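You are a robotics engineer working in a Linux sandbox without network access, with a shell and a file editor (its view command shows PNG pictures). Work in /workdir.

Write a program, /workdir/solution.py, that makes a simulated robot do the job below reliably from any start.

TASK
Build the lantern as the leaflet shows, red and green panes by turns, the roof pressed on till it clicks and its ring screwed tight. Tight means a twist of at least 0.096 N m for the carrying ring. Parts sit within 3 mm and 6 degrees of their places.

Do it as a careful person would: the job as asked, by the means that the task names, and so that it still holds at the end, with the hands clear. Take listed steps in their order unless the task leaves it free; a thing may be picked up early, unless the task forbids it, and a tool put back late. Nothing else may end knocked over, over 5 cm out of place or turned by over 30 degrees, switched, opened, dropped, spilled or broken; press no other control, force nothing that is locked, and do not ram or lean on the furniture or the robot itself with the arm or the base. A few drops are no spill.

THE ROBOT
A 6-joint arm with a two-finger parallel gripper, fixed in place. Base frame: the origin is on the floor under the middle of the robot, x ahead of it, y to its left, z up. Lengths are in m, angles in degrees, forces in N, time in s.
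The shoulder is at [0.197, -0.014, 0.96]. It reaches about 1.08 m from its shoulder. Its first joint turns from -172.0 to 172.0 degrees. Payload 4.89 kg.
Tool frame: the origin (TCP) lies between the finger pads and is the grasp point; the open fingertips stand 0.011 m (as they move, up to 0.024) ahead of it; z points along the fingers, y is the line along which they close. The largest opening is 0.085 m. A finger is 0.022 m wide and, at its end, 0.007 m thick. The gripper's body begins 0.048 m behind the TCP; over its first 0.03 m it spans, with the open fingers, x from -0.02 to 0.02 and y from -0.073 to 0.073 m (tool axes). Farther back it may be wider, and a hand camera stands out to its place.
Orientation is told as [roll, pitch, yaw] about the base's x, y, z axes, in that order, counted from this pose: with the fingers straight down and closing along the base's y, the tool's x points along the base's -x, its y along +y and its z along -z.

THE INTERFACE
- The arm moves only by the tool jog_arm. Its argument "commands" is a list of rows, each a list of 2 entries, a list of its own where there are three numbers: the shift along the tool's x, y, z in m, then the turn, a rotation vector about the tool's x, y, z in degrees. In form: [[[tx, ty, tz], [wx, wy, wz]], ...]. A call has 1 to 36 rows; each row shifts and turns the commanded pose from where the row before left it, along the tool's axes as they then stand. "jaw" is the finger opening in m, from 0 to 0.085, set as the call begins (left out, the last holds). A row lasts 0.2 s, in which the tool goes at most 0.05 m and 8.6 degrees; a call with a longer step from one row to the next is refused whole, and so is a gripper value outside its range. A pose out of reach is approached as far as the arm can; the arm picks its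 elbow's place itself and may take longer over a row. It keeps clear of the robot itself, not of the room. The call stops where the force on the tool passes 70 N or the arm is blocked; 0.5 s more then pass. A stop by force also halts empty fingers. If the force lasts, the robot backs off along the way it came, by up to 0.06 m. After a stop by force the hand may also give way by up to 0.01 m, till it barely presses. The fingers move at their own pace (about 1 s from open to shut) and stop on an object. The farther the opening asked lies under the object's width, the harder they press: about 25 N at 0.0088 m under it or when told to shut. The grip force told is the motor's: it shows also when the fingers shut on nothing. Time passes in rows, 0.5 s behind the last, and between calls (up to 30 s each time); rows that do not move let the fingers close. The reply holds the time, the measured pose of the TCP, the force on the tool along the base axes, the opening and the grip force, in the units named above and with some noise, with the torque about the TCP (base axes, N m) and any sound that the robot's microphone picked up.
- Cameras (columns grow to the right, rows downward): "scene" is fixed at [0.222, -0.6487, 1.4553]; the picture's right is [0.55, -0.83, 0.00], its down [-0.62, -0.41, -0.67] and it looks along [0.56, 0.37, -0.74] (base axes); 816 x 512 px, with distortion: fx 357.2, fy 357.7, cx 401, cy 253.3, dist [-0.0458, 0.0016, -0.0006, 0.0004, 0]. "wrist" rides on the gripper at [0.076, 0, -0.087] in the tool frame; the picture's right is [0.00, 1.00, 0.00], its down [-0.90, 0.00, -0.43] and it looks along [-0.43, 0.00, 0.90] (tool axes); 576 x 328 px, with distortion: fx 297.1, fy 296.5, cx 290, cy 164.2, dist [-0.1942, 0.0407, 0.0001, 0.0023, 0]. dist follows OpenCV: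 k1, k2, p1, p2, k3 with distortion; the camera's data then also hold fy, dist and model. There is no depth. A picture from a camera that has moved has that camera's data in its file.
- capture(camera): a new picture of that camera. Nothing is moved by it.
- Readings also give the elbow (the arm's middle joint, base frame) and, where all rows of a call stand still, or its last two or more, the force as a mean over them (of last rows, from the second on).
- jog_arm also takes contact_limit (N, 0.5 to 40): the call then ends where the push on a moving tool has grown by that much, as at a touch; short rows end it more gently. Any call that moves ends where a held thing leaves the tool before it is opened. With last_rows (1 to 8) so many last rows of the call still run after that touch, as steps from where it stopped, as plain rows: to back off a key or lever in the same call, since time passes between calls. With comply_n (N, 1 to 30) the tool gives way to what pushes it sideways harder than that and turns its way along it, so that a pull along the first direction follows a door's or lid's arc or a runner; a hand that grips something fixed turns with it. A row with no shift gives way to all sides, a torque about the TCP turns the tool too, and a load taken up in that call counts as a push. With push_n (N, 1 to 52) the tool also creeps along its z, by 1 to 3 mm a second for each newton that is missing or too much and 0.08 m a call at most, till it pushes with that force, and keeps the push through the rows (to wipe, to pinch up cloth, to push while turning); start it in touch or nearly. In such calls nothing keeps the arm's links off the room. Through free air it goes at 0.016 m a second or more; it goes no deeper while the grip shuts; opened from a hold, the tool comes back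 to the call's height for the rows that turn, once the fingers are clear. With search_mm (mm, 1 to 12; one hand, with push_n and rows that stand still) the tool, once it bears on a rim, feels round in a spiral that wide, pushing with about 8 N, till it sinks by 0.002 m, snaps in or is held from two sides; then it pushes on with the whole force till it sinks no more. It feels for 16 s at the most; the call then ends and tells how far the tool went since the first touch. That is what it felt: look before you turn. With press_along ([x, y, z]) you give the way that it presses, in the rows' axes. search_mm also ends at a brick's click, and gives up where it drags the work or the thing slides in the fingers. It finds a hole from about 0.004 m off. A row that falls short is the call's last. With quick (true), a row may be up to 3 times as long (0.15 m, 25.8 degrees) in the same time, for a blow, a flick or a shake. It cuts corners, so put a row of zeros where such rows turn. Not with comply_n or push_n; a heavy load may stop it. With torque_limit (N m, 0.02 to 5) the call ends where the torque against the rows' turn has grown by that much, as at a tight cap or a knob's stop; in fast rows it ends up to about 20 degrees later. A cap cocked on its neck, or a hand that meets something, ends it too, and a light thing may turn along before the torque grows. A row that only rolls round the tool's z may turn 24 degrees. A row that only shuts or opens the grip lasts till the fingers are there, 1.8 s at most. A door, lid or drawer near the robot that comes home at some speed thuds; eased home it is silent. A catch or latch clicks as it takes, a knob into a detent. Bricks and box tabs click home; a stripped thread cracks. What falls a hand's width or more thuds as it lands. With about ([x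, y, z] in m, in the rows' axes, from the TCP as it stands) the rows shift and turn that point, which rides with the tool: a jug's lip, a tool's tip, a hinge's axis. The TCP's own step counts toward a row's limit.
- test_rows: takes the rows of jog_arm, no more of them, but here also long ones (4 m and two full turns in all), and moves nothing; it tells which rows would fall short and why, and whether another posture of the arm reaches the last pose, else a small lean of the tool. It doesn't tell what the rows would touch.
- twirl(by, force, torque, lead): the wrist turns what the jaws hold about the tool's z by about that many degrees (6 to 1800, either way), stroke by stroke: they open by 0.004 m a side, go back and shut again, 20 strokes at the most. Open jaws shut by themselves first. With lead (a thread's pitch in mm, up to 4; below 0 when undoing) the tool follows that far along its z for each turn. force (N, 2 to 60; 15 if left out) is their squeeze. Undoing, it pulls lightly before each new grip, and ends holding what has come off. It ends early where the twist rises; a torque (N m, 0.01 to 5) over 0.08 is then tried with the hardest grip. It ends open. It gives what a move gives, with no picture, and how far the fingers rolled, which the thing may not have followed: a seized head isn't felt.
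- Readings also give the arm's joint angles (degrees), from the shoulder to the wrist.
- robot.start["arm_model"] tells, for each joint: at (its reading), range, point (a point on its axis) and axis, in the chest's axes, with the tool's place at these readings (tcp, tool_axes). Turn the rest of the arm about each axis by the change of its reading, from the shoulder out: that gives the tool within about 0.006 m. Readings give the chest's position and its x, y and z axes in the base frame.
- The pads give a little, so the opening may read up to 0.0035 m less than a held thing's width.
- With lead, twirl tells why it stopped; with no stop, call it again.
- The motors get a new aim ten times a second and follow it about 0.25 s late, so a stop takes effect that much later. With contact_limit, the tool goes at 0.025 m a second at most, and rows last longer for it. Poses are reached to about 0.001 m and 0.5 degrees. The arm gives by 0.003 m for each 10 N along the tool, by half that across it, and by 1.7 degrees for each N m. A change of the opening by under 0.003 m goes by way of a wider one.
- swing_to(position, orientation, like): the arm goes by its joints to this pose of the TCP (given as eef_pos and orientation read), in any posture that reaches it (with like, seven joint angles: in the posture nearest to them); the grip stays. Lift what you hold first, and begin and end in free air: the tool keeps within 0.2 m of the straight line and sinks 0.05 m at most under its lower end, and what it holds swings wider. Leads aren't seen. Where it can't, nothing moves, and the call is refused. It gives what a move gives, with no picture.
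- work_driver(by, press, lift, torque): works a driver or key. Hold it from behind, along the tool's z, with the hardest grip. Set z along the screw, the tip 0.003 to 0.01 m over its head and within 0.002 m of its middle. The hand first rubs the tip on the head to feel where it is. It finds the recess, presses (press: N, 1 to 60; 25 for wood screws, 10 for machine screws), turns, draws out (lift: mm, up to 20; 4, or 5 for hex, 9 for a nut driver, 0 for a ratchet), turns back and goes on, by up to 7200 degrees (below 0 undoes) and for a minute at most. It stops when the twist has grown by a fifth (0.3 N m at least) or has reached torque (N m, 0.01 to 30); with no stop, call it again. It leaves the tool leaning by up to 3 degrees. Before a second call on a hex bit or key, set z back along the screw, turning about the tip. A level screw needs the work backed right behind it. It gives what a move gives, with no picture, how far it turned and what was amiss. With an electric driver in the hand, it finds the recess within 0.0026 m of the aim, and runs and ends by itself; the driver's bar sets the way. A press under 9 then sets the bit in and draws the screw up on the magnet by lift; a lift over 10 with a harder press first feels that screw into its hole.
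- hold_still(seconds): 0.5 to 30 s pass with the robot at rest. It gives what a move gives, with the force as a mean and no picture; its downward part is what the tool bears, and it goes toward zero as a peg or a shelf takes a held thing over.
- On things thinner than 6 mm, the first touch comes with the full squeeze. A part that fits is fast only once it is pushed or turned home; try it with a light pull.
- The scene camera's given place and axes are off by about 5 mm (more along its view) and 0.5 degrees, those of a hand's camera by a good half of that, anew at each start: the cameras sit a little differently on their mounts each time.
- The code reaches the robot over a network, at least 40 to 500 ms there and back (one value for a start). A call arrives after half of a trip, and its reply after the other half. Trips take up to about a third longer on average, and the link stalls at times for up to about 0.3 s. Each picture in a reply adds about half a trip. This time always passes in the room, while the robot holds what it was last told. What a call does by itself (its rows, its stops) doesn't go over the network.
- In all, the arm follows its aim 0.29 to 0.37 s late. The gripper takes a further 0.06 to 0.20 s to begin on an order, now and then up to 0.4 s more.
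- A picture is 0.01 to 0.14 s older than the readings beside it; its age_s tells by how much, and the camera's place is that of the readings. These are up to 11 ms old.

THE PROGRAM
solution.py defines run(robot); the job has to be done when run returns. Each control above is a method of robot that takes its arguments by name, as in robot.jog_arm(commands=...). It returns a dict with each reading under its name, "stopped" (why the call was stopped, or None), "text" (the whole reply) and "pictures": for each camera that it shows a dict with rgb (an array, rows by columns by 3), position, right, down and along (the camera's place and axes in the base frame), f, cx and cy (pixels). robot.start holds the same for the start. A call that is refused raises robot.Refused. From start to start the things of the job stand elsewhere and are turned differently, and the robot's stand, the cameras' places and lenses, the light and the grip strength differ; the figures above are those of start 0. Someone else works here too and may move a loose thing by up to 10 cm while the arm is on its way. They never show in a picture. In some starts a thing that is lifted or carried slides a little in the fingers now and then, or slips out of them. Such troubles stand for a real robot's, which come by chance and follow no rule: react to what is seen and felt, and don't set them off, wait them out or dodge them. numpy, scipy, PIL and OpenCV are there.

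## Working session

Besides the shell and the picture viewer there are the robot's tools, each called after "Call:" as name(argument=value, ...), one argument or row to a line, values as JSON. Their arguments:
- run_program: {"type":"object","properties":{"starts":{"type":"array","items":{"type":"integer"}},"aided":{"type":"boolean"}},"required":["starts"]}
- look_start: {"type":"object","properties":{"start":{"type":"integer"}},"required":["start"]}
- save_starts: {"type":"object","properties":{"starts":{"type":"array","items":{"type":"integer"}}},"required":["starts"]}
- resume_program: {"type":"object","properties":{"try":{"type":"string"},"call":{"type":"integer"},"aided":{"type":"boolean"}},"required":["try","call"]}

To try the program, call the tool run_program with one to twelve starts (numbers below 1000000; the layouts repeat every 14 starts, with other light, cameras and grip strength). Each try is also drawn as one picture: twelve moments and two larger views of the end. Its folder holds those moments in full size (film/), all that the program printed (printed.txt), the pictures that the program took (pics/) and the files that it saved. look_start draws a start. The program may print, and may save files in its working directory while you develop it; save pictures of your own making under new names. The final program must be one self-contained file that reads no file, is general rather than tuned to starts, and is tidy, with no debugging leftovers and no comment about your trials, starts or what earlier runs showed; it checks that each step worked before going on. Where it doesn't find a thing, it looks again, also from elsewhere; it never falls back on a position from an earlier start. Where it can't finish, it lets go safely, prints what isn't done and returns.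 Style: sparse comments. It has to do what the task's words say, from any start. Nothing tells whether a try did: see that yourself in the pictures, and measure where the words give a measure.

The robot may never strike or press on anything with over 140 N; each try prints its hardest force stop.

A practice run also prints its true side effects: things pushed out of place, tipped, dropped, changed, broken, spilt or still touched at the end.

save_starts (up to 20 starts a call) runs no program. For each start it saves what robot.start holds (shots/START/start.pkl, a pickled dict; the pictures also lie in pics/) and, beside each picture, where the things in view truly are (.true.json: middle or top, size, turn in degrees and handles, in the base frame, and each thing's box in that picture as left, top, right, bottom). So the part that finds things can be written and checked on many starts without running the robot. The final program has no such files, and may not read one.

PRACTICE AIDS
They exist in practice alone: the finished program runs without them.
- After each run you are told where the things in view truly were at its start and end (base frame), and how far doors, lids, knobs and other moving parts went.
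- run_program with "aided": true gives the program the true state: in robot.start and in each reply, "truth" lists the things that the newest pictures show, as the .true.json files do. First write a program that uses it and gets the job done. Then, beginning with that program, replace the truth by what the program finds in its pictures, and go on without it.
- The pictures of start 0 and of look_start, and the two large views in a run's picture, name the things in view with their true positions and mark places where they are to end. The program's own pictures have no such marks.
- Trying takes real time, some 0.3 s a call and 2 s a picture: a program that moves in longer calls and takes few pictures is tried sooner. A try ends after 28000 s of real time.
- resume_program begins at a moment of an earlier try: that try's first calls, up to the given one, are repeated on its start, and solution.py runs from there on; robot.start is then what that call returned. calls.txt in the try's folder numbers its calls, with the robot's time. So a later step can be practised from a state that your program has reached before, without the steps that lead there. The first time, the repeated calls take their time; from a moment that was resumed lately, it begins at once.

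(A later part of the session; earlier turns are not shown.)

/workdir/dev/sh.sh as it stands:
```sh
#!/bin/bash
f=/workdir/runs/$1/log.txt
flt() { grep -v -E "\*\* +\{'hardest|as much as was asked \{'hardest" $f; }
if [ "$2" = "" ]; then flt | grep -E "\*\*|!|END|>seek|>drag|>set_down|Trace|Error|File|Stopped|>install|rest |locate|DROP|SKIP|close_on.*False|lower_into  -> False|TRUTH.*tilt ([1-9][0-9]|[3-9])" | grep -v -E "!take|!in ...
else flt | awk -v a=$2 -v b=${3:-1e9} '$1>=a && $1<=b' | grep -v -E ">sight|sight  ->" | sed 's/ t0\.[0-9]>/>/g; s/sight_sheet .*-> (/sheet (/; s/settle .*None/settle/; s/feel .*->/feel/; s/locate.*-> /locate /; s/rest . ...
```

```bash
cd /workdir; for s in 3 5 9 12 2 1; do echo "== $s"; dev/sh.sh 017_start$s; done
```

```text
== 3
 20 #16 >drag_base [ 921.92 -375.26]
 47 #27 ** {'out of reach, approached as far as the arm can': 'row 7 (row 7: joint 3 at its end (1 is at the shoulder); short by 0
 50 #30 >drag_base [ 921.92 -375.26]
 74 #41 ** {'out of reach, approached as far as the arm can': 'row 5 (row 5: joint 3 at its end (1 is at the shoulder); short by 0
 96 #54 >set_down ..
 113 #60 >drag_base [ 813.92 -303.26]
>cup@154 >tea@188 
 201 #112 >set_down 
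>red@243 >red@279 
 293 #171 >set_down 
>red@343 
 359 #210 >set_down 
 410 #238 ** {'the tool went since the first touch': [0.0015, -0.0006, -0.08]} <791.1 -356.6 835.4 y-26.0> w2.9
 417 #240 lower_into -> False 
 427 #243 TRUTH red glass pane [ 803. -304. 917.] yaw -22.0 tilt 5
>green@451 >green@481 >green@517 >band@549 >band@579 >band@608 >band@645 >band@674 
 704 #407 **  3: it sank and bears again, or is held from two sides {'the tool went since the first touch': [0.002, -0.0006, -0.02
>band@706 >roof@735 >ring@765 
 795 #464 **  8: the force on the tool changed by as much as was asked {'heard': 'pop'} <814.4 -309.0 953.0 y-36.4> w5.9
 918 #516 **  17: the torque grew by the amount asked {} <813.7 -308.7 949.2 y-30.2> w9.3
 939 #534 !screw_ring Trouble the roof doesn't click
 943 #536 END real 637 s, cpu 15 mount [1.52 3.85 2.19]
== 5
 50 #28 >set_down ..
 67 #37 >drag_base [ 813.9 -303.47]
 88 #49 >seek_base 
>cup@136 >tea@170 
 183 #101 >set_down 
>red@235 
 274 #152 lower_into -> False 
 285 #155 TRUTH red glass pane [ 804. -320. 918.] yaw -24.0 tilt 5
 319 #170 ** {'the tool went since the first touch': [0.0025, -0.0002, -0.08]} <834.0 -275.3 836.7 y-22.4> w2.7
 326 #172 lower_into -> False 
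 337 #175 TRUTH red glass pane [ 802. -321. 917.] yaw -23.0 tilt 6
 369 #189 ** {'the tool went since the first touch': [0.0022, 0.001, -0.0801]} <834.0 -275.6 836.4 y-22.4> w2.7
 378 #192 lower_into -> False 
 421 #208 ** {'the tool went since the first touch': [0.0013, -0.0017, -0.08]} <834.0 -274.7 836.6 y-22.4> w2.7
 428 #210 lower_into -> False 
 481 #229 ** {'the tool went since the first touch': [-0.0011, -0.0003, -0.0018]} <830.0 -274.3 914.7 y-21.6> w2.7
 485 #232 lower_into -> False 
 491 #233 TRUTH red glass pane [ 836. -314. 919.] yaw -153.0 tilt 6
 496 #235 TRUTH red glass pane [ 801. -319. 918.] yaw -24.0 tilt 11
 502 #237 TRUTH red glass pane [ 821. -348. 917.] yaw 107.0 tilt 6
 507 #239 TRUTH red glass pane [ 832. -274. 902.] yaw -23.0 tilt 5
 516 #245 TRUTH red glass pane [ 836. -276. 862.] yaw -23.0 tilt 6
 521 #249 lower_into -> False 
 527 #250 TRUTH red glass pane [ 836. -313. 913.] yaw -153.0 tilt 6
 532 #252 TRUTH red glass pane [ 801. -318. 914.] yaw -23.0 tilt 10
 538 #254 TRUTH red glass pane [ 819. -347. 913.] yaw 106.0 tilt 6
 544 #256 TRUTH red glass pane [ 840. -276. 899.] yaw -24.0 tilt 5
 555 #264 TRUTH red glass pane [ 838. -275. 859.] yaw -24.0 tilt 4
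 564 #270 lower_into -> False 
 575 #273 TRUTH red glass pane [ 803. -317. 915.] yaw -23.0 tilt 10
== 9
>cup@42 
 58 #34 >set_down 
>tea@97 >red@131 >red@163 
 177 #110 >set_down 
>red@222 
 236 #142 >set_down 
 253 #149 TRUTH red glass pane [781. -54. 741.] yaw -7.0 tilt 90
 263 #156 close_on False 
 283 #164 locate (0.74,<777.6 -85.0 741.8 y-187.0 t90.0>) 
 283 #164 rest red@<777.6 -85.0 741.7 y-187.0 t90.0> mid[781.4 -54.2 741.7]
 302 #170 >set_down 
>green@357 >green@393 >green@429 >band@464 >band@498 >band@534 >band@575 >band@606 >band@634 >roof@660 >ring@690 
 719 #417 **  8: the force on the tool changed by as much as was asked {'heard': 'pop'} <748.0 -218.5 953.0 y-29.3> w5.9
 841 #467 **  16: the torque grew by the amount asked {} <747.5 -218.7 949.1 y-24.5> w13.9
 862 #485 !screw_ring Trouble the roof doesn't click
 867 #487 END real 575 s, cpu 14 mount [-3.72 1.52 -2.46]
== 12
>cup@50 
 69 #36 TRUTH candle cup [ 930. -269. 900.] yaw 127.0 tilt 4
>tea@88 >red@124 >red@155 
 171 #103 >set_down 
>red@219 
 235 #138 >set_down 
 253 #145 TRUTH red glass pane [ 827. -270. 741.] yaw -22.0 tilt 90
 253 #146 !sight Lost it isn't where it stood
 274 #154 locate (0.72,<815.8 -298.7 741.8 y-201.5 t90.0>) 
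 274 #154 rest red@<815.8 -298.7 741.7 y-201.5 t90.0> mid[ 827.12 -269.81 741.75]
 292 #162 >set_down 
 330 #179 >set_down 
 405 #212 lower_into -> False 
 415 #215 TRUTH red glass pane [ 739. -143. 916.] yaw 168.0 tilt 5
 448 #231 ** {'the tool went since the first touch': [-0.0001, -0.0012, -0.08]} <725.5 -193.7 835.4 y-26.5> w3.0
>green@454 >green@491 >green@523 >band@564 >band@602 >band@634 >band@665 
 699 #380 **  3: it sank and bears again, or is held from two sides {'the tool went since the first touch': [0.0, -0.0015, -0.0296
>band@701 >band@734 
 765 #422 lower_into -> False 
 777 #425 TRUTH pierced band [ 735. -142. 899.] yaw -12.0 tilt 5
 806 #443 lower_into -> False 
 818 #446 TRUTH pierced band [ 734. -143. 902.] yaw -12.0 tilt 5
 840 #457 **  3: it sank and bears again, or is held from two sides {'the tool went since the first touch': [-0.0011, 0.0017, -0.0
>roof@842 >ring@876 
1042 #558 **  16: the torque grew by the amount asked {} <747.8 -146.1 949.9 y-18.5> w9.5
1043 #559 **  1: the held thing left the tool {} <747.8 -146.0 949.9 y-18.5> w5.9
1062 #576 END real 728 s, cpu 14 mount [1.18 0.02 3.67]
== 2
 38 #23 >set_down ..
 50 #28 >drag_base [ 813.79 -303.08]
 73 #38 >seek_base 
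 96 #54 >drag_base [ 801.79 -327.08]
>cup@135 
 153 #84 >set_down 
 183 #100 **  5: the held thing left the tool {} <645.1 -277.6 930.4 y-25.6> w0.1
 204 #109 locate (0.74,<650.5 -262.8 740.4 y-159.4>) 
 204 #109 rest cup@<650.5 -262.8 740.3 y-159.4> mid[ 650.51 -262.84 762.87]
>tea@237 >red@262 >red@294 >red@324 
 336 #183 >set_down 
 337 #184 **  3: the held thing left the tool {} <981.6 -33.0 843.8 y-45.1 t5.6> w0.0
 343 #186 TRUTH red glass pane [984. -33. 779.] yaw -45.0 tilt 6
 358 #193 locate (0.37,<980.1 -37.6 748.4 y-45.5 t8.8>) 
 391 #209 locate (0.59,<984.2 -33.2 749.4 y-223.2>) 
 438 #217 locate (0.47,<986.6 -31.1 809.6 y-225.0 t6.0>) 
 438 #217 rest red@<982.2 -35.9 748.6 y-45.0 t6.0> mid[984.39 -33.51 779.39]
 459 #225 >set_down 
>green@505 
 530 #261 TRUTH green glass pane [ 789. -324. 913.] yaw -24.0 tilt 5
>green@560 >green@590 >band@619 >band@654 >band@684 
 722 #365 locate (0.07,<648.1 -599.8 752.9 y-196.0>) 
 752 #381 locate (0.02,<664.8 -605.2 740.1 y-80.6 t90.0>) 
 790 #389 locate (0.69,<573.0 -445.1 748.2 y-45.2>) 
 790 #389 rest band@<573.0 -445.1 748.3 y-45.2> mid[ 572.99 -445.09 762.31]
 825 #402 TRUTH pierced band [ 788. -324. 901.] yaw -24.0 tilt 6
>band@844 >band@872 >band@903 >roof@931 >ring@963 
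1106 #539 **  16: the torque grew by the amount asked {} <801.9 -328.8 949.2 y-24.6> w8.8
1120 #550 END real 695 s, cpu 78 mount [ 0.12 -0.93 -3.08]
== 1
>cup@46 
 61 #32 >set_down 
>tea@112 
 124 #69 >set_down 
 166 #92 lower_into -> False 
 176 #95 TRUTH tea light [ 827. -267. 900.] yaw -158.0 tilt 5
>red@205 >red@237 >red@270 
 283 #156 >set_down 
>green@331 >green@359 >green@396 
 437 #239 lower_into -> False 
 445 #242 TRUTH green glass pane [ 828. -269. 915.] yaw -19.0 tilt 5
>band@479 >band@514 >band@546 >band@577 >band@613 >band@649 >roof@684 >ring@713 
 872 #470 **  17: the torque grew by the amount asked {} <840.5 -273.3 949.2 y-24.9> w8.5
 886 #481 END real 583 s, cpu 10 mount [-1.51 0.37 -2.03]
```

```bash
cd /workdir && dev/sh.sh 017_start5 250 330 | grep -v refine; echo; dev/sh.sh 017_start3 20 76 | cut -c1-260; grep -h "out of reach" runs/017_start3/log.txt | cut -c1-400
```

```text
 250.4 #141 >deliver <53.6 0.0 18.0 y90.0>,(0,180),92.00
 254.9 #142 TRUTH red glass pane [ 836. -275. 902.] yaw -22.0 tilt 0
 254.9 #143 snap 32
 254.9 #143 sheet (<835.8 -276.0 871.5 y-202.4>,1.00) d[0.2 0. 0.5]
 254.9 #143 base_stayed -> True 
 254.9 #143 >lower_into <834.2 -275.2 758.4 y-202.4>,92.00
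 259.0 #146 settle miss[ 0.15 -0.16 -0.2 ]
 267.2 #149 feel True <834.2 -275.0 837.7 y-22.4> F[1.2 0. 0. ]
 267.2 #149 TRUTH red glass pane [ 833. -275. 802.] yaw -22.0 tilt 0
 267.2 #150 snap 33
 267.2 #150 sheet (<837.5 -276.2 768.8 y-202.4>,0.88) d[-3.8 -0. -2.75]
 269.5 #151 feel False <833.8 -275.1 824.5 y-22.4> F[2.2 0.7 2. ]
 274.6 #152 lower_into -> False 
 274.6 #152 >measure_base 
 279.9 #153 TRUTH red glass pane [ 834. -315. 919.] yaw -153.0 tilt 0
 279.9 #154 snap 34
 285.4 #155 TRUTH red glass pane [ 804. -320. 918.] yaw -24.0 tilt 5
 285.4 #156 snap 35
 290.9 #157 TRUTH red glass pane [ 820. -347. 917.] yaw 107.0 tilt 0
 290.9 #158 snap 36
 296.6 #159 TRUTH red glass pane [ 830. -273. 903.] yaw -22.0 tilt 0
 296.6 #160 snap 37
 296.6 #160 sheet (<832.7 -273.4 870.9 y-202.0>,1.00) d[ 0.8 -0. 1.25]
 296.6 #160 base_stayed -> True 
 296.6 #160 >lower_into <834.1 -275.0 758.4 y-202.4>,92.00
 305.0 #166 settle miss[-0.34 0.1 -0.3 ]
 308.8 #168 feel True <831.5 -275.2 916.5 y-22.5> F[ 0.5 -0.4 0.9]
 308.8 #168 TRUTH red glass pane [ 831. -275. 881.] yaw -22.0 tilt 0
 308.8 #169 snap 38
 308.8 #169 sheet (<831.8 -275.3 850.8 y-202.5>,1.00) d[2.8 0. 2. ]
 319.7 #170 ** {'the tool went since the first touch': [0.0025, -0.0002, -0.08]} <834.0 -275.3 836.7 y-22.4> w2.7
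 321.7 #171 feel False <834.1 -275.0 824.5 y-22.4> F[-0.6 -0.1 5.7]
 326.8 #172 lower_into -> False 
 326.8 #172 >measure_base 

 20.9 #16 snap 7
 20.9 #16 refine <866.9 -317.9 738.4 y2.0> [0.25 0.96 0.98 0.89 0.96 0.95 0.93 0.26] d<11.0 0.4 -8.6 y2.0>
 20.9 #16 refine <866.9 -317.9 738.4 y2.0> [0.25 0.96 0.98 0.89 0.96 0.95 0.93 0.22] d<0.0 0.0 0.0 y-0.0>
 20.9 #16 detect base@<0.0 0.0 0.0 y0.0>,..,() -> True 
 20.9 #16 refine <730.0 -567.7 738.4 y-8.8> [0.73 0.61 0.76 0.86 0.98 0.81 0.78 0.73] d<6.0 -0.4 0.0 y-8.8>
 20.9 #16 detect roof@<0.0 0.0 0.0 y0.0>,..,(base@<866.9 -317.9 738.4 y2.0>) -> True 
 20.9 #16 refine <1119.1 -121.5 738.4 y0.0> [0. 0.68 0. 0.79 0.66 0.71 0. 0. ] d<-3.9 1.8 0.0 y0.0>
 20.9 #16 detect cup@<0.0 0.0 0.0 y0.0>,..,(base@<866.9 -317.9 738.4 y2.0>,roof@<730.0 -567.7 738.4 y-8.8>) -> True 
 20.9 #16 refine <576.9 -603.9 738.4 y70.8> [0.79 0.65 0.66 0. 0. 0.7 0.84 0.78] d<-0.5 -0.3 0.0 y10.8>
 20.9 #16 detect ring@<0.0 0.0 0.0 y0.0>,..,(base@<866.9 -317.9 738.4 y2.0>,roof@<730.0 -567.7 738.4 y-8.8>,cup@<1119.1 -121.5 738.4 y0.0>) -> True 
 20.9 #16 refine <976.3 -177.2 738.4 y0.0> [0. 1. 0.7 0.55 1. 1. 1. 0. ] d<-2.6 0.1 0.0 y0.0>
 20.9 #16 detect tea@<0.0 0.0 0.0 y0.0>,..,(base@<866.9 -317.9 738.4 y2.0>,roof@<730.0 -567.7 738.4 y-8.8>,cup@<1119.1 -121.5 738.4 y0.0>,ring@<576.9 
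 20.9 #16 refine <983.3 -893.4 738.4 y-242.2> [0. 0. 0. 0. 0. 0. 0. 0.] d<0.2 -1.6 0.0 y2.8>
 20.9 #16 refine <1004.3 -869.0 738.4 y-231.2> [0. 0. 0. 0.05 0. 0.03 0. 0.05] d<0.1 -1.8 0.0 y-1.2>
 20.9 #16 refine <951.4 -69.0 738.4 y-225.1> [0. 0.89 0.91 0.67 0.73 0.43 0.56 0. ] d<0.5 0.1 0.0 y-0.1>
 20.9 #16 detect rack@<0.0 0.0 0.0 y0.0>,..,..,glass,.. -> True 
 20.9 #16 refine <566.2 -453.8 738.4 y-225.0> [0.82 0.88 0.92 0.88 0. 0.72 0.64 0.42] d<0.8 5.8 0.0 y-0.0>
 20.9 #16 detect rack@<0.0 0.0 0.0 y0.0>,..,.. -> True 
 20.9 #16 survey -> .. 
 20.9 #16 choose_site ..,ring@<576.9 -603.9 738.4 y70.8>,tea@<976.3 -177.2 738.4 y0.0> -> .. 
 20.9 #16 >drag_base [ 921.92 -375.26]
 33.8 #18 snap 8
 33.8 #18 refine <865.8 -318.1 738.4 y2.0> [0.6] d<-1.1 -0.2 0.0 y0.0>
 38.5 #22 settle miss[-0.61 0.45 0.19]
 40.9 #23 feel False <868.5 -378.2 844.7 y-267.7> F[-0.4 0.2 0.3]
 43.2 #25 settle miss[-0.41 0.45 0.49]
 44.9 #26 grip -> 18.30 
 44.9 #26 close_on (<868.0 -379.0 846.3 y-268.0>,34,17) -> True 
 47.0 #27 ** {'out of reach, approached as far as the arm can': 'row 7 (row 7: joint 3 at its end (1 is at the shoulder); short by 0.007 m and 0.0 deg
 47.0 #27 feel False <886.6 -396.3 846.5 y-267.7> F[-3.2 6.2 3.5]
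 50.3 #29 TRUTH lantern base [ 871. -335. 795.] yaw 134.0 tilt 0
 50.3 #30 snap 9
 50.3 #30 refine <870.7 -335.0 738.4 y14.5> [0.55] d<-13.2 0.5 0.0 y12.5>
 50.3 #30 choose_site ..,ring@<576.9 -603.9 738.4 y70.8>,tea@<976.3 -177.2 738.4 y0.0> -> .. 
 50.3 #30 >drag_base [ 921.92 -375.26]
 62.8 #33 snap 10
 62.8 #33 refine <871.4 -335.8 738.4 y14.4> [0.7] d<0.5 -0.9 0.0 y-0.1>
 67.5 #37 settle miss[0.36 0.37 0.26]
 69.8 #38 feel False <927.7 -350.3 847.1 y-195.8 t9.2> F[-0.4 0. -0.9]
 71.0 #39 settle miss[ 0.37 -0.45 0.03]
 72.9 #40 grip -> 18.40 
 72.9 #40 close_on (<928.3 -351.7 846.1 y-195.6 t9.0>,34,17) -> True 
 74.6 #41 ** {'out of reach, approached as far as the arm can': 'row 5 (row 5: joint 3 at its end (1 is at the shoulder); short by 0.005 m and 0.0 deg
 74.6 #41 feel False <943.3 -363.7 845.8 y-195.8 t9.0> F[-3. 3.2 1.3]
  47.0 #27   **  {'out of reach, approached as far as the arm can': 'row 7 (row 7: joint 3 at its end (1 is at the shoulder); short by 0.007 m and 0.0 degrees)'} <886.6 -396.3 846.5 y-267.7 t0.1> w17.8
  74.6 #41   **  {'out of reach, approached as far as the arm can': 'row 5 (row 5: joint 3 at its end (1 is at the shoulder); short by 0.005 m and 0.0 degrees)'} <943.3 -363.7 845.8 y-195.8 t9.0> w17.8
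```

```bash
cd /workdir && dev/sh.sh 017_start9 700 730; grep -E "^ *(71[0-9]|72[0-9]|8[4-6][0-9])\." runs/017_start9/joints.txt | sed 's/\[[^]]*\]//' | cut -c1-140; echo; dev/sh.sh 017_start9 236 253;  grep -E "^ *(24[0-9]|25[0-3])\." runs/017_start9/joints.txt | sed 's/\[[^]]*\]//' | cut -c1-140; dev/sh.sh 017_start2 684 722 | head -12
```

```text
 701.0 #405 grip -> 5.90 
 701.0 #405 close_on (<574.3 -536.8 780.1 y-71.4>,30,6) -> True 
 702.6 #406 >deliver <0.0 0.0 172.4 y0.0>,..,3.10
 704.9 #408 snap 54
 704.9 #408 refine <574.6 -535.5 941.4 y-251.3> [0.85] d<0.1 -0.5 -0.9 y0.0>
 704.9 #408 refine <574.8 -536.0 940.1 y-251.3> [0.85] d<-0.5 -0.5 1.8 y0.0>
 704.9 #408 refine <575.0 -536.6 938.8 y-251.3> [0.85] d<-1.1 -0.5 4.5 y0.0>
 704.9 #408 refine <574.1 -535.8 930.3 y-251.3> [0.04] d<-0.0 0.1 -0.0 y0.0>
 704.9 #408 refine <574.2 -535.7 926.4 y-251.3> [0.04] d<-0.0 0.1 0.1 y0.0>
 709.1 #409 >lower_into <748.3 -218.7 912.6 y-209.3>,3.10
 717.0 #416 settle miss[ 0.56 0.06 -0.1 ]
 719.4 #417 ** stopped in row 8: the force on the tool changed by as much as was asked {'heard': 'pop'} <748.0 -218.5 953.0 y-29.3> w5.9
 720.6 #418 feel True <747.8 -218.7 952.9 y-29.3> F[-0.4 -0.3 0.3]
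 720.6 #418 lower_into -> True 
 720.6 #418 deliver -> True 
 720.6 #418 >screw_ring 
710.0 #410 <747.2 -219.5 965.0 y-29.3 t0.2>  w5.9 F[0.2, -0.7, -0.3] T[-0.02, 0.01, -0.04] 
711.2 #411 <749.1 -218.5 965.2 y-29.3 t0.2>  w5.9 F[-0.2, 0.1, -1.2] T[0.02, 0.01, -0.01] 
712.3 #412 <748.4 -219.5 965.1 y-29.3 t0.2>  w5.9 F[-0.1, -0.3, -0.8] T[0.01, 0.01, 0.02] 
713.5 #413 <749.0 -218.6 964.9 y-29.3 t0.2>  w5.9 F[1.1, -0.4, -0.7] T[0.01, 0.0, 0.03] 
714.6 #414 <748.2 -218.1 965.7 y-29.3 t0.2>  w5.9 F[0.2, -0.6, -0.6] T[-0.02, 0.01, 0.0] 
715.8 #415 <748.2 -218.1 965.7 y-29.3 t0.2>  w5.9 F[-0.2, -0.9, 0.4] T[0.01, 0.03, 0.0] 
717.0 #416 <747.8 -218.6 965.4 y-29.3 t0.2>  w5.9 F[-0.9, -0.2, 0.1] T[0.02, -0.03, 0.02] 
719.4 #417 <748.0 -218.5 953.0 y-29.3 t0.2>  w5.9 F[-0.2, -0.1, -3.1] T[0.02, -0.06, 0.0] stopped in row 8: the force on the tool changed by
720.6 #418 <747.8 -218.7 952.9 y-29.3 t0.1>  w5.9 F[-0.4, -0.3, 0.3] T[0.06, -0.08, -0.01] stopped in row 2: the force on the tool changed b
721.7 #419 <747.8 -218.7 952.9 y-29.3 t0.1>  w9.8 F[-0.1, -0.04, 0.07] T[0.0, 0.01, -0.01] 
725.5 #420 <747.9 -218.0 952.2 y-119.3 t0.4>  w8.5 F[-1.3, -0.7, 0.5] T[-0.03, 0.01, 0.05] 
727.2 #421 <747.9 -218.0 952.2 y-119.3 t0.4>  w46.5 F[-0.15, -0.25, 0.14] T[0.0, 0.02, -0.01] 
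729.6 #422 <748.7 -218.3 952.7 y60.7 t0.3>  w46.5 F[0.0, -0.5, -0.1] T[0.01, 0.01, 0.03] 
841.0 #467 <747.5 -218.7 949.1 y-24.5 t0.1>  w13.9 F[0.5, 0.9, 0.1] T[0.0, 0.03, -0.02] stopped in row 16: the torque grew by the amount ask
843.2 #468 <747.4 -218.4 949.0 y-24.1 t0.1>  w6.0 F[0.28, 0.55, 0.11] T[-0.01, -0.01, -0.04] 
844.4 #469 <747.4 -218.4 949.0 y-26.7 t0.0>  w6.0 F[-2.5, 1.7, 16.2] T[0.11, 0.19, 0.18] 
845.3 #470 <747.4 -218.4 949.0 y-27.0 t0.0>  w6.0 F[-2.15, 1.71, 15.57] T[0.09, 0.21, 0.16] 
846.3 #471 <747.4 -218.4 949.0 y-27.0 t0.0>  w6.0 F[-1.85, 1.66, 15.72] T[0.14, 0.19, 0.12] 
847.2 #472 <747.4 -218.4 949.0 y-27.0 t0.0>  w6.0 F[-2.47, 1.72, 15.78] T[0.07, 0.17, 0.18] 
848.2 #473 <747.4 -218.4 949.0 y-27.0 t0.1>  w6.0 F[-2.01, 1.69, 15.67] T[0.09, 0.17, 0.17] 
849.1 #474 <747.4 -218.4 949.0 y-27.0 t0.1>  w6.0 F[-2.29, 1.7, 15.7] T[0.09, 0.16, 0.13] 
850.1 #475 <747.4 -218.4 949.0 y-27.0 t0.1>  w6.0 F[-1.97, 1.77, 15.69] T[0.09, 0.18, 0.11] 
851.3 #476 <747.5 -218.4 949.0 y-29.8 t0.1>  w6.0 F[-2.5, 0.8, 10.4] T[0.07, 0.15, 0.18] 
852.2 #477 <747.5 -218.4 949.0 y-29.8 t0.1>  w6.0 F[-1.17, 1.29, 9.7] T[0.06, 0.1, 0.18] 
853.2 #478 <747.5 -218.4 949.0 y-29.8 t0.1>  w6.0 F[-1.24, 1.03, 9.87] T[0.08, 0.12, 0.2] 
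854.1 #479 <747.5 -218.4 949.0 y-29.8 t0.1>  w6.0 F[-1.32, 1.32, 9.93] T[0.08, 0.12, 0.16] 
855.1 #480 <747.5 -218.4 949.0 y-29.9 t0.1>  w6.0 F[-1.56, 1.22, 10.02] T[0.05, 0.04, 0.16] 
856.0 #481 <747.5 -218.4 949.0 y-29.9 t0.1>  w6.0 F[-1.18, 1.06, 9.93] T[0.03, 0.11, 0.17] 
857.0 #482 <747.5 -218.4 949.0 y-29.9 t0.1>  w6.0 F[-1.41, 1.28, 9.67] T[0.07, 0.11, 0.16] 
858.9 #483 <747.5 -218.4 949.0 y-29.9 t0.1>  w6.0 F[-1.63, 1.12, 12.02] T[0.08, 0.16, 0.16] 
860.9 #484 <747.5 -218.4 949.0 y-29.9 t0.1>  w6.0 F[-2.31, 1.65, 17.02] T[0.08, 0.21, 0.15] 
862.9 #485 <747.5 -218.4 948.9 y-29.9 t0.1>  w6.0 F[-3.56, 2.62, 26.63] T[0.22, 0.32, 0.13] 
865.2 #486 <747.5 -218.4 949.0 y-29.8 t0.1>  w18.0 F[0.09, 0.11, 0.17] T[0.01, 0.0, 0.04] 
867.4 #487 <747.3 -218.2 1034.3 y-30.3 t0.1>  w18.0 F[-0.4, -0.3, 0.5] T[-0.02, -0.02, 0.0] 

 236.9 #142 >set_down 
 236.9 #142 resting_place red@<1018.8 70.0 748.2 y-225.0>,12.70,[] -> <778.2 -87.2 740.2 y-186.9> 
 243.1 #144 settle miss[ 0.42 -0.28 -0.28]
 247.8 #146 feel True <773.2 -87.9 806.1 y-7.1 t18.0> F[ 0. -0.4 1.6]
 249.1 #147 let_go -> None F[-0.01 -0.09 0.13]
 250.9 #148 >grip red@<778.2 -87.2 740.2 y-186.9>
241.9 #143 <773.6 -85.4 828.6 y-7.1 t18.0>  w2.7 F[-0.3, -0.2, -0.1] T[0.01, 0.0, 0.04] 
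243.1 #144 <773.3 -86.3 828.2 y-7.1 t18.0>  w2.7 F[-0.6, -0.1, 0.5] T[0.0, 0.01, -0.01] 
246.5 #145 <773.3 -87.9 806.1 y-7.1 t18.0>  w2.7 F[0.7, 0.1, 0.2] T[0.0, -0.06, -0.04] stopped in row 14: the force on the tool changed by a
247.8 #146 <773.2 -87.9 806.1 y-7.1 t18.0>  w2.7 F[0.0, -0.4, 1.6] T[-0.03, -0.06, 0.0] stopped in row 3: the force on the tool changed by a
249.1 #147 <773.2 -87.9 806.1 y-7.1 t18.0>  w12.6 F[-0.01, -0.09, 0.13] T[0.03, -0.01, 0.0] 
250.9 #148 <760.3 -85.8 848.6 y-7.1 t18.1>  w12.6 F[0.1, 1.4, 0.9] T[0.0, 0.01, 0.03] 
253.6 #149 <776.9 -86.9 850.5 y-6.7 t0.2>  w16.1 F[1.3, 0.1, -0.1] T[0.02, -0.02, -0.01] 
 684.0 #345 >install band,<-26.8 46.5 80.0 y-150.0>,(0,180),110.00
 684.0 #345 >grip band@<573.4 -445.7 748.3 y-225.1>
 687.0 #346 TRUTH pierced band [ 813. -276. 834.] yaw -13.0 tilt 0
 687.0 #347 snap 75
 687.0 #347 sheet (<572.9 -445.6 748.3 y-225.1>,0.86) d[0.4 0.25 0. ]
 692.1 #351 settle miss[0.01 0.84 0.36]
 694.5 #352 feel False <572.4 -446.3 784.5 y-45.2> F[-0.1 -0.5 0.6]
 696.9 #354 settle miss[-0.29 -0.36 0.46]
 698.7 #355 grip -> 2.80 
 698.7 #355 close_on (<572.9 -445.6 784.2 y-45.1>,16,2.90) -> True 
 700.3 #356 >recover band@<572.9 -445.6 748.3 y-225.1>,[ 762.32 -292.32 820.31]
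 701.9 #357 let_go -> None F[-0.25 0. -0.36]
```

```bash
cd /workdir && for s in 5 8 9 10; do n=$(grep "'pop'" runs/015_start$s/log.txt | sed 's/.*#\([0-9]*\) .*/\1/'); [ -n "$n" ] && grep -E "#($((n-2))|$((n-1))|$n|$((n+1))) " runs/015_start$s/joints.txt | sed 's/\[[^]]*\]//' | cut -c1-110; echo; done; grep -l pop runs/0*/printed.txt runs/0*/log.txt | tr '\n' ' '; grep -B3 -A6 pop runs/010_start0/printed.txt | cut -c1-220 | head -30; grep -n "^41[5-9]\|^ *41[5-9]" runs/017_start9/calls.txt | cut -c1-200
```

```text
549.1 #308 <757.5 -331.5 961.4 y56.4 t0.1>  w6.1 F[0.5, -1.0, -1.0] T[-0.05, -0.02, -0.01] 
550.4 #309 <758.3 -332.0 962.4 y56.4 t0.1>  w6.1 F[-0.1, 1.2, -0.5] T[-0.02, 0.01, 0.0] 
552.4 #310 <758.1 -331.9 952.8 y56.4 t0.1>  w6.1 F[0.3, 0.3, 0.2] T[0.0, -0.01, 0.03] stopped in row 7: the fo
553.8 #311 <758.1 -331.9 952.8 y56.4 t0.1>  w6.1 F[1.2, -0.2, -0.1] T[0.01, 0.01, 0.0] stopped in row 2: the f

654.5 #403 <747.4 -218.7 962.6 y60.7 t0.1>  w5.8 F[0.2, -0.5, -0.6] T[0.02, -0.03, -0.04] 
655.7 #404 <746.7 -218.0 962.8 y60.7 t0.1>  w5.8 F[0.7, -0.4, -1.0] T[0.0, -0.04, -0.02] 
657.7 #405 <747.3 -217.9 952.9 y60.7 t0.1>  w5.8 F[0.6, 0.1, 0.4] T[-0.04, 0.03, 0.03] stopped in row 7: the f
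659.0 #406 <747.3 -217.9 952.9 y60.7 t0.1>  w5.8 F[0.2, -0.1, 0.5] T[-0.05, 0.0, 0.03] stopped in row 2: the f

663.0 #441 <590.5 -318.7 976.1 y43.6 t0.7>  w5.9 F[0.7, 0.1, -0.9] T[0.02, -0.02, 0.0] 
663.9 #442 <589.5 -319.4 962.6 y43.6 t0.2>  w5.9 F[-0.5, 0.8, -0.7] T[0.0, -0.02, -0.03] 
665.8 #443 <589.4 -319.1 953.1 y43.6 t0.3>  w5.9 F[-0.3, -0.2, -0.8] T[0.0, -0.02, 0.01] stopped in row 7: the
667.0 #444 <588.9 -319.3 953.1 y43.6 t0.3>  w5.9 F[-0.1, 0.2, 0.5] T[0.02, -0.03, 0.0] stopped in row 2: the f

runs/009_start0/printed.txt runs/014_start2/log.txt runs/015_start10/log.txt runs/015_start12/log.txt runs/015_start13/log.txt runs/015_start16/log.txt runs/015_start3/log.txt runs/015_start4/log.txt runs/015_start7/log.txt runs/015_start8/log.txt runs/015_start9/log.txt runs/017_start3/log.txt runs/017_start9/log.txt 415:415 715.8 s jog_arm
416:416 717.0 s jog_arm
417:417 719.4 s jog_arm
418:418 720.6 s jog_arm
419:419 721.7 s jog_arm
```

```bash
cd /workdir && wc -l src/*.py && cat src/p4_job.py
```

```text
  177 src/p1_geom.py
  464 src/p2_vision.py
  210 src/p3_arm.py
  312 src/p4_job.py
  403 src/p5_steps.py
 1566 total


# Where each part is gripped: height on the part, how far behind the fingertips, opening to come with, width.
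GRIPS = {"cup": (46, 13, 62, 43.6), "tea": (13.5, 5, 56, 38.1), "roof": (58, 5.5, 44, 25.5), "ring": (31, 15, 30, 6),
         "red": (52, 10, 16, 2.9), "green": (52, 10, 16, 2.9), "band": (20, 8, 16, 2.9)}
HOVER, MOST_LEAN, LAID_COST = 45, 58, 100
NO_OBSTACLES = np.zeros((0, 4))

Grasp = namedtuple("Grasp", "tool opening width")


class Thing:
    def __init__(self, kind, frame=None, rack=None):
        self.kind, self.rack = kind, rack
        self.frame = np.eye(4) if frame is None else frame
        self.shape, self.blockers = SHAPES[kind], []
        self.hold = None

    @property
    def place(self):
        return at(self.frame)

    @property
    def upright(self):
        return tilt_of(self.frame) < 1.5

    def parts(self):
        return placed(self.frame, self.shape)


def backed(tool, distance):
    return tool @ pose((0, 0, -distance))


def lean_of(tool):
    return 180 - tilt_of(tool)


def view_pose(target, distance, yaw, slant):
    """The pose from which the camera looks at the target, at that slant from upright."""
    return tool_pose(target, yaw, slant - 25.4) @ pose(-np.array([76 - 0.429 * distance, 0, 0.903 * distance - 87]))


def upright_grasps(point, behind, opening, width, yaws, most_lean=MOST_LEAN):
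    """Grasps from above with their costs, the least leaning first."""
    options = [(abs(lean) + 10 * (lean != 0) + 0.04 * abs(wrap(yaw - bearing(point))), yaw, lean)
               for yaw in yaws for size in range(0, most_lean, 3) for lean in {size, -size}]
    for cost, yaw, lean in sorted(options):
        yield cost, Grasp(tool_pose(point, yaw, lean) @ pose((0, 0, behind - fingertip(width))), opening, width)


def fallen_holds(kind):
    """Ways to hold a fallen part: a point on it, the line along which the fingers close, its width there."""
    x, y, z = np.eye(3)
    height, _, _, width = GRIPS[kind]
    if kind in SHEETS:
        top = SHEETS[kind]
        return ([(x * side + z * height, y, width) for side in (0, -17, 17)]
                + [(z * height, x, SHEET_WIDTH), (z * top / 2, x, SHEET_WIDTH), (z * top / 2, z, top)])
    if kind == "ring":
        return [(z * height, x, HOOP_WIDTH), (z * height, y, width)]
    return [(z * height, towards(angle), width) for angle in range(0, 180, 6)]


def low_grasp(point, across, lean, width, floor):
    """The tool's pose for fingers that close on the point along a line, their tips no lower than the floor."""
    down = across * across[2] - UP
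    ahead = pose(turn=across * lean)[:3, :3] @ down / length(down)
    tool = np.eye(4)
    tool[:3, :3] = np.c_[np.cross(across, ahead), across, ahead]
    corner = apply(tool, (11 * np.clip(-4 * tool[2, 0], -1, 1), 0, fingertip(width)))
    inward = apply(tool, (0, 0, fingertip(width) - 10)) - corner
    tool[:3, 3] = point - corner - inward * np.clip((point[2] - floor) / inward[2], 0, 1)
    return raised(tool, max(floor - apply(tool, np.vstack(finger_shape(width)))[:, 2].min(), 0))


def fallen_grasps(thing):
    """Grasps with their costs; those from which the hand can stand the part up come first."""
    floor, options = np.vstack(thing.parts())[:, 2].min(), []
    for point, line, width in fallen_holds(thing.kind):
        across = thing.frame[:3, :3] @ line
        if abs(across[2]) > np.sin(np.radians(MOST_LEAN)):
            continue
        for side, lean in product((1, -1), range(-55, 56, 5)):
            tool = low_grasp(apply(thing.frame, point), side * across, lean, width, floor)
            stood = inverse(thing.frame) @ tool
            cost = max(lean_of(tool), lean_of(stood)) + 12 * (width > 10) + 10 * abs(across[2])
            if lean_of(stood) > MOST_LEAN or lowest(stood, hand_balls(width + 10)) < 2:
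                cost = LAID_COST + lean_of(tool) + 30 * abs(across[2])
            if lean_of(tool) < MOST_LEAN:
                options += [(cost + extra, Grasp(tool, width + play, width)) for extra, play in ((0, 18), (8, 10))]
    return sorted(options, key=lambda option: option[0])


class Bench:
    """What lies where on the table, and how the hand gets at it."""

    def __init__(self):
        self.table = self.base = None
        self.loose, self.racks, self.built = [], [], []

    def fit(self, thing, shots, reaches=(10, 7, 5, 3, 2, 2), spread=6.0):
        """Corrects a standing thing's pose if the pictures bear it out."""
        frame, support = refine(shots, thing.shape, thing.frame, (spread, spread, 0, 0, 0, 15 * (thing.kind in PERIOD)),
                                COLOURS[thing.kind], reaches, blockers=thing.blockers)
        if np.sort(support)[-2:].mean() < 0.4:
            return False
        thing.frame = frame
        return True

    def detect(self, thing, shots, others, layer=None, shape=None):
        """Searches the whole table for a standing thing, leaving out what the others cover."""
        grid, parts, before = self.table.grid, [part for other in others for part in other.parts()], thing.frame
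        masks = [shot[layer or COLOURS[thing.kind]] * (1 - shot.silhouette(parts, 3)) for shot in shots]
        allowed = self.table.allows(grid.places())
        yaws = np.arange(0, PERIOD.get(thing.kind, 1), {"rack": 5, "ring": 30}.get(thing.kind, 10))
        for _ in range(4):
            score, thing.frame = search(grid, shots, masks, probes(shape or thing.shape), self.table.z, yaws, allowed)
            if score < 0.35:
                break
            if thing is self.base and not self.racks:
                thing.frame, _ = refine(shots, thing.shape, thing.frame, (10, 10, 10, 0, 0, 20), calibrate=True)
                self.table.z = thing.place[2]
            if self.fit(thing, shots, (8, 5, 3, 2, 2)):
                return True
            allowed &= length(grid.places() - thing.place[:2]) > 30
        thing.frame = before
        return False

    def take_stock(self, shots):
        """Finds every part of the kit; returns the name of the first that it misses."""
        self.table = Table(shots)
        self.base, self.loose, self.racks = Thing("base"), [], []
        if not self.detect(self.base, shots, []):
            return NAMES["base"]
        self.table.chart(shots)
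        for kind in ("roof", "cup", "ring", "tea"):
            thing = Thing(kind)
            if not self.detect(thing, shots, [self.base] + self.loose):
                return NAMES[kind]
            self.loose.append(thing)
        for height in (PANE_HEIGHT, BAND_HEIGHT):
            rack, glass = Thing("rack"), height == PANE_HEIGHT
            rack.blockers = racked_shape(height)
            if not self.detect(rack, shots, self.things(), *(("glass", rack.blockers) if glass else ())):
                return "racks"
            self.racks.append(rack)
            for y in SLOTS:
                frame = rack.frame @ pose((0, y, SLOT_FLOOR))
                self.loose.append(Thing(pane_colour(shots, frame) if glass else "band", frame, rack))
        kinds = [thing.kind for thing in self.loose]
        return None if kinds.count("red") == kinds.count("green") == 3 else "three red and three green panes"

    def refit(self, shots):
        """Fits everything anew, once the camera's mount and the table's height are known."""
        rise, self.table.z = self.base.place[2] - self.table.z, self.base.place[2]
        for thing in self.loose + self.racks:
            thing.frame = raised(thing.frame, rise)
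        for thing in self.loose + self.racks:
            before = thing.frame
            if thing.kind not in SHEETS and thing.upright and self.fit(thing, shots):
                self.carry_along(thing, thing.frame @ inverse(before))

    def carry_along(self, rack, change):
        for sheet in self.loose:
            if sheet.rack is rack:
                sheet.frame = change @ sheet.frame

    def refresh(self, shots, skipped):
        """Corrects the places of the things that stand free; returns those that it saw."""
        seen = []
        for thing in [self.base] + self.loose:
            if thing is not skipped and (thing.kind in SHEETS or not thing.upright or self.fit(thing, shots)
                                         or self.detect(thing, shots, seen)):
                seen.append(thing)
        return seen

    def things(self, *skipped):
        built = [Thing(thing.kind, self.base.frame @ thing.frame) for thing in self.built]
        return [thing for thing in [self.base] + built + self.loose + self.racks if thing not in skipped]

    def locate(self, thing, shots, grid):
        return locate(thing.kind, shots, self.table, grid, [(t.kind, t.frame) for t in self.things(thing)])

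    def rest(self, thing, frame):
        """Takes over a fallen part's pose: set onto what bears it, a sheet with its foot where it last was."""
        if thing.kind in SHEETS:
            frame = min((frame, frame @ pose((0, 0, SHEETS[thing.kind]), (180, 0, 0))),
                        key=lambda f: length(at(f)[:2] - thing.place[:2]) - 200 * f[2, 2])
        foot = np.vstack(placed(frame, BULK[thing.kind]))[:, 2].min() - self.table.z
        gap = min((0, SLOT_FLOOR, RACK_HEIGHT) - foot, key=abs)
        thing.frame, thing.rack = raised(frame, gap * (abs(gap) < 3.5)), None

    def add(self, thing, local):
        self.loose.remove(thing)
        thing.frame = local
        self.built.append(thing)
        if thing.kind == "roof":
            self.base.shape = self.base.shape + thing.parts()
        else:
            self.base.blockers = self.base.blockers + thing.parts()

    def obstacles(self, *skipped):
        parts = [part for thing in self.things(*skipped) for part in placed(thing.frame, BULK[thing.kind])]
        rim = self.table.leaflet_rim()
        return np.vstack([columns(parts), np.c_[rim, np.tile((8, self.table.z + 280), (len(rim), 1))]])

    def best_grasp(self, options, obstacles, limit=np.inf):
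        """The cheapest grasp that is within reach and has room."""
        best = None
        for cost, grasp in options:
            if cost >= limit:
                break
            tool, hand = grasp.tool, hand_balls(grasp.opening)
            if not all(Posture(t).possible for t in (tool, raised(tool, 20), backed(tool, HOVER))):
                continue
            room = min(clearance(backed(tool, distance), hand, obstacles) for distance in (0, HOVER / 2, HOVER))
            room = min(room, clearance(tool, hand_balls(grasp.width), obstacles) + 1.5)
            cost += 0.8 * max(12 - room, 0)
            if room > 1.5 and cost < limit and lowest(tool, hand, arm=True) > self.table.z:
                limit, best = cost, grasp
        return best

    def plan(self, thing, *skipped, limit=np.inf):
        height, behind, opening, width = GRIPS[thing.kind]
        point = apply(thing.frame, UP * height)
        if not thing.upright:
            options = fallen_grasps(thing)
        elif thing.kind in SHEETS or thing.kind == "ring":
            options = upright_grasps(point, behind, opening, width, yaw_of(thing.frame) + np.array([0, 180]))
        else:
            yaws = bearing(point) + np.arange(0, 360, 10 if radius(point) < 980 else 5)
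            options = upright_grasps(point, behind, opening, width, yaws)
        return self.best_grasp(options, self.obstacles(thing, *skipped), limit)

    def free_spots(self, size, obstacles, reach=SITE_RADIUS - 12):
        """Places within reach, with how much room each has beyond that radius."""
        places = self.table.grid.places()[::4, ::4].reshape(-1, 2)
        near = (radius(places) > 560) & (radius(places) < reach)
        places = places[near & self.table.allows(places, size + 8)]
        return places, (length(places[:, None] - obstacles[:, :2]) - obstacles[:, 2]).min(1) - size

    def resting_place(self, thing, opening, avoid):
        """Where to stand a held part for an upright hand; if the hand can't lean that far, where to lay it."""
        obstacles, hand = self.obstacles(thing), hand_balls(opening)
        places, room = self.free_spots(65 if thing.kind == "roof" else 28, np.vstack([obstacles, avoid]))
        order = np.argsort(length(places - thing.place[:2]) + 8 * np.maximum(60 - room, 0))
        rests = [(standing((0, 0, 0), -yaw_of(inverse(thing.hold))), 13)]
        if not thing.upright:
            laid = standing((0, 0, 0), 180 - heading(thing.frame[:3, 2])) @ pose(-thing.place) @ thing.frame
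            corners = np.vstack(placed(laid, thing.shape))
            rests.append((pose(-np.r_[corners[:, :2].mean(0), corners[:, 2].min()]) @ laid, LAID_COST - 10))
        for rest, limit in rests:
            tool = rest @ inverse(thing.hold)
            if lean_of(tool) > MOST_LEAN + 1 or lowest(tool, hand) < -1:
                continue
            for k, turn in product(order[room[order] > 12][:900:3], sorted(range(-150, 181, 30), key=abs)):
                seat = standing([*places[k], self.table.z], bearing(places[k]) + turn) @ rest
                tool = seat @ inverse(thing.hold)
                if (Posture(tool).possible and Posture(backed(tool, HOVER)).possible
                        and min(clearance(t, hand, obstacles) for t in (tool, backed(tool, HOVER))) > 8
                        and lowest(tool, hand, arm=True) > self.table.z - 1
                        and self.plan(Thing(thing.kind, seat), thing, limit=limit)):
                    return seat
        return None

    def good_sites(self, places, margin=0):
        """Whether the hand can work on the base, and at the racks, with the base at these places."""
        good = radius(places) < SITE_RADIUS - margin
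        for sheet in self.loose:
            good &= sheet.rack is None or length(places[..., :2] - sheet.place[:2]) > 120 + margin
        return good

    def lanes(self):
        """The room that the hand needs for the parts that the base keeps it from."""
        lanes = [NO_OBSTACLES]
        for thing in self.loose:
            grasp = thing.rack is None and not self.plan(thing) and self.plan(thing, self.base)
            if grasp:
                balls = np.vstack([all_balls(backed(grasp.tool, d), hand_balls(grasp.opening)) for d in (0, HOVER)])
                lanes.append(balls[balls[:, 2] - balls[:, 3] < self.table.z + POST_TOP + 10][:, [0, 1, 3, 2]])
        return np.vstack(lanes)

    def choose_site(self, lanes, *skipped):
        """The base's shortest way out of these lanes or, if there are none, to a good place."""
        obstacles = self.obstacles(self.base, *skipped)
        obstacles = obstacles[length(obstacles[:, :2] - self.base.place[:2]) > 60]
        places, room = self.free_spots(BASE_RADIUS, np.vstack([obstacles, lanes]), 960)
        good = (room > 12) & (self.good_sites(places, 12) | (len(lanes) > 0))
        for goal in sorted(places[good], key=lambda place: length(place - self.base.place[:2])):
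            path = np.linspace(self.base.place[:2], goal, 16)
            gaps = length(path[:, None] - obstacles[:, :2]) - obstacles[:, 2] - BASE_RADIUS
            if (gaps >= np.minimum(gaps[0] - 0.5, 8)).all():
                return path
        raise Trouble("there is no room for the base within reach")

    def must_go_first(self, thing, path):
        """Whether the thing lies in the base's way, or could not be gripped once the base is at its end."""
        before, self.base.frame = self.base.frame, standing([*path[-1], self.table.z], yaw_of(self.base.frame))
        result = length(path - thing.place[:2]).min() < 110 or not self.plan(thing)
        self.base.frame = before
        return result

    def base_grasp(self, way):
        """A grasp on one of the base's posts, if possible the one that leads the way."""
        obstacles = self.obstacles(self.base)
        for angle in sorted(yaw_of(self.base.frame) + np.arange(30, 390, 60), key=lambda a: -towards(a)[:2] @ way):
            point = self.base.place + towards(angle) * 61 + UP * 96
            grasp = self.best_grasp(upright_grasps(point, 12, 34, 17, [angle + 180], 33), obstacles)
            if grasp:
                return grasp
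        raise Trouble("there is no way to grip the base")
```

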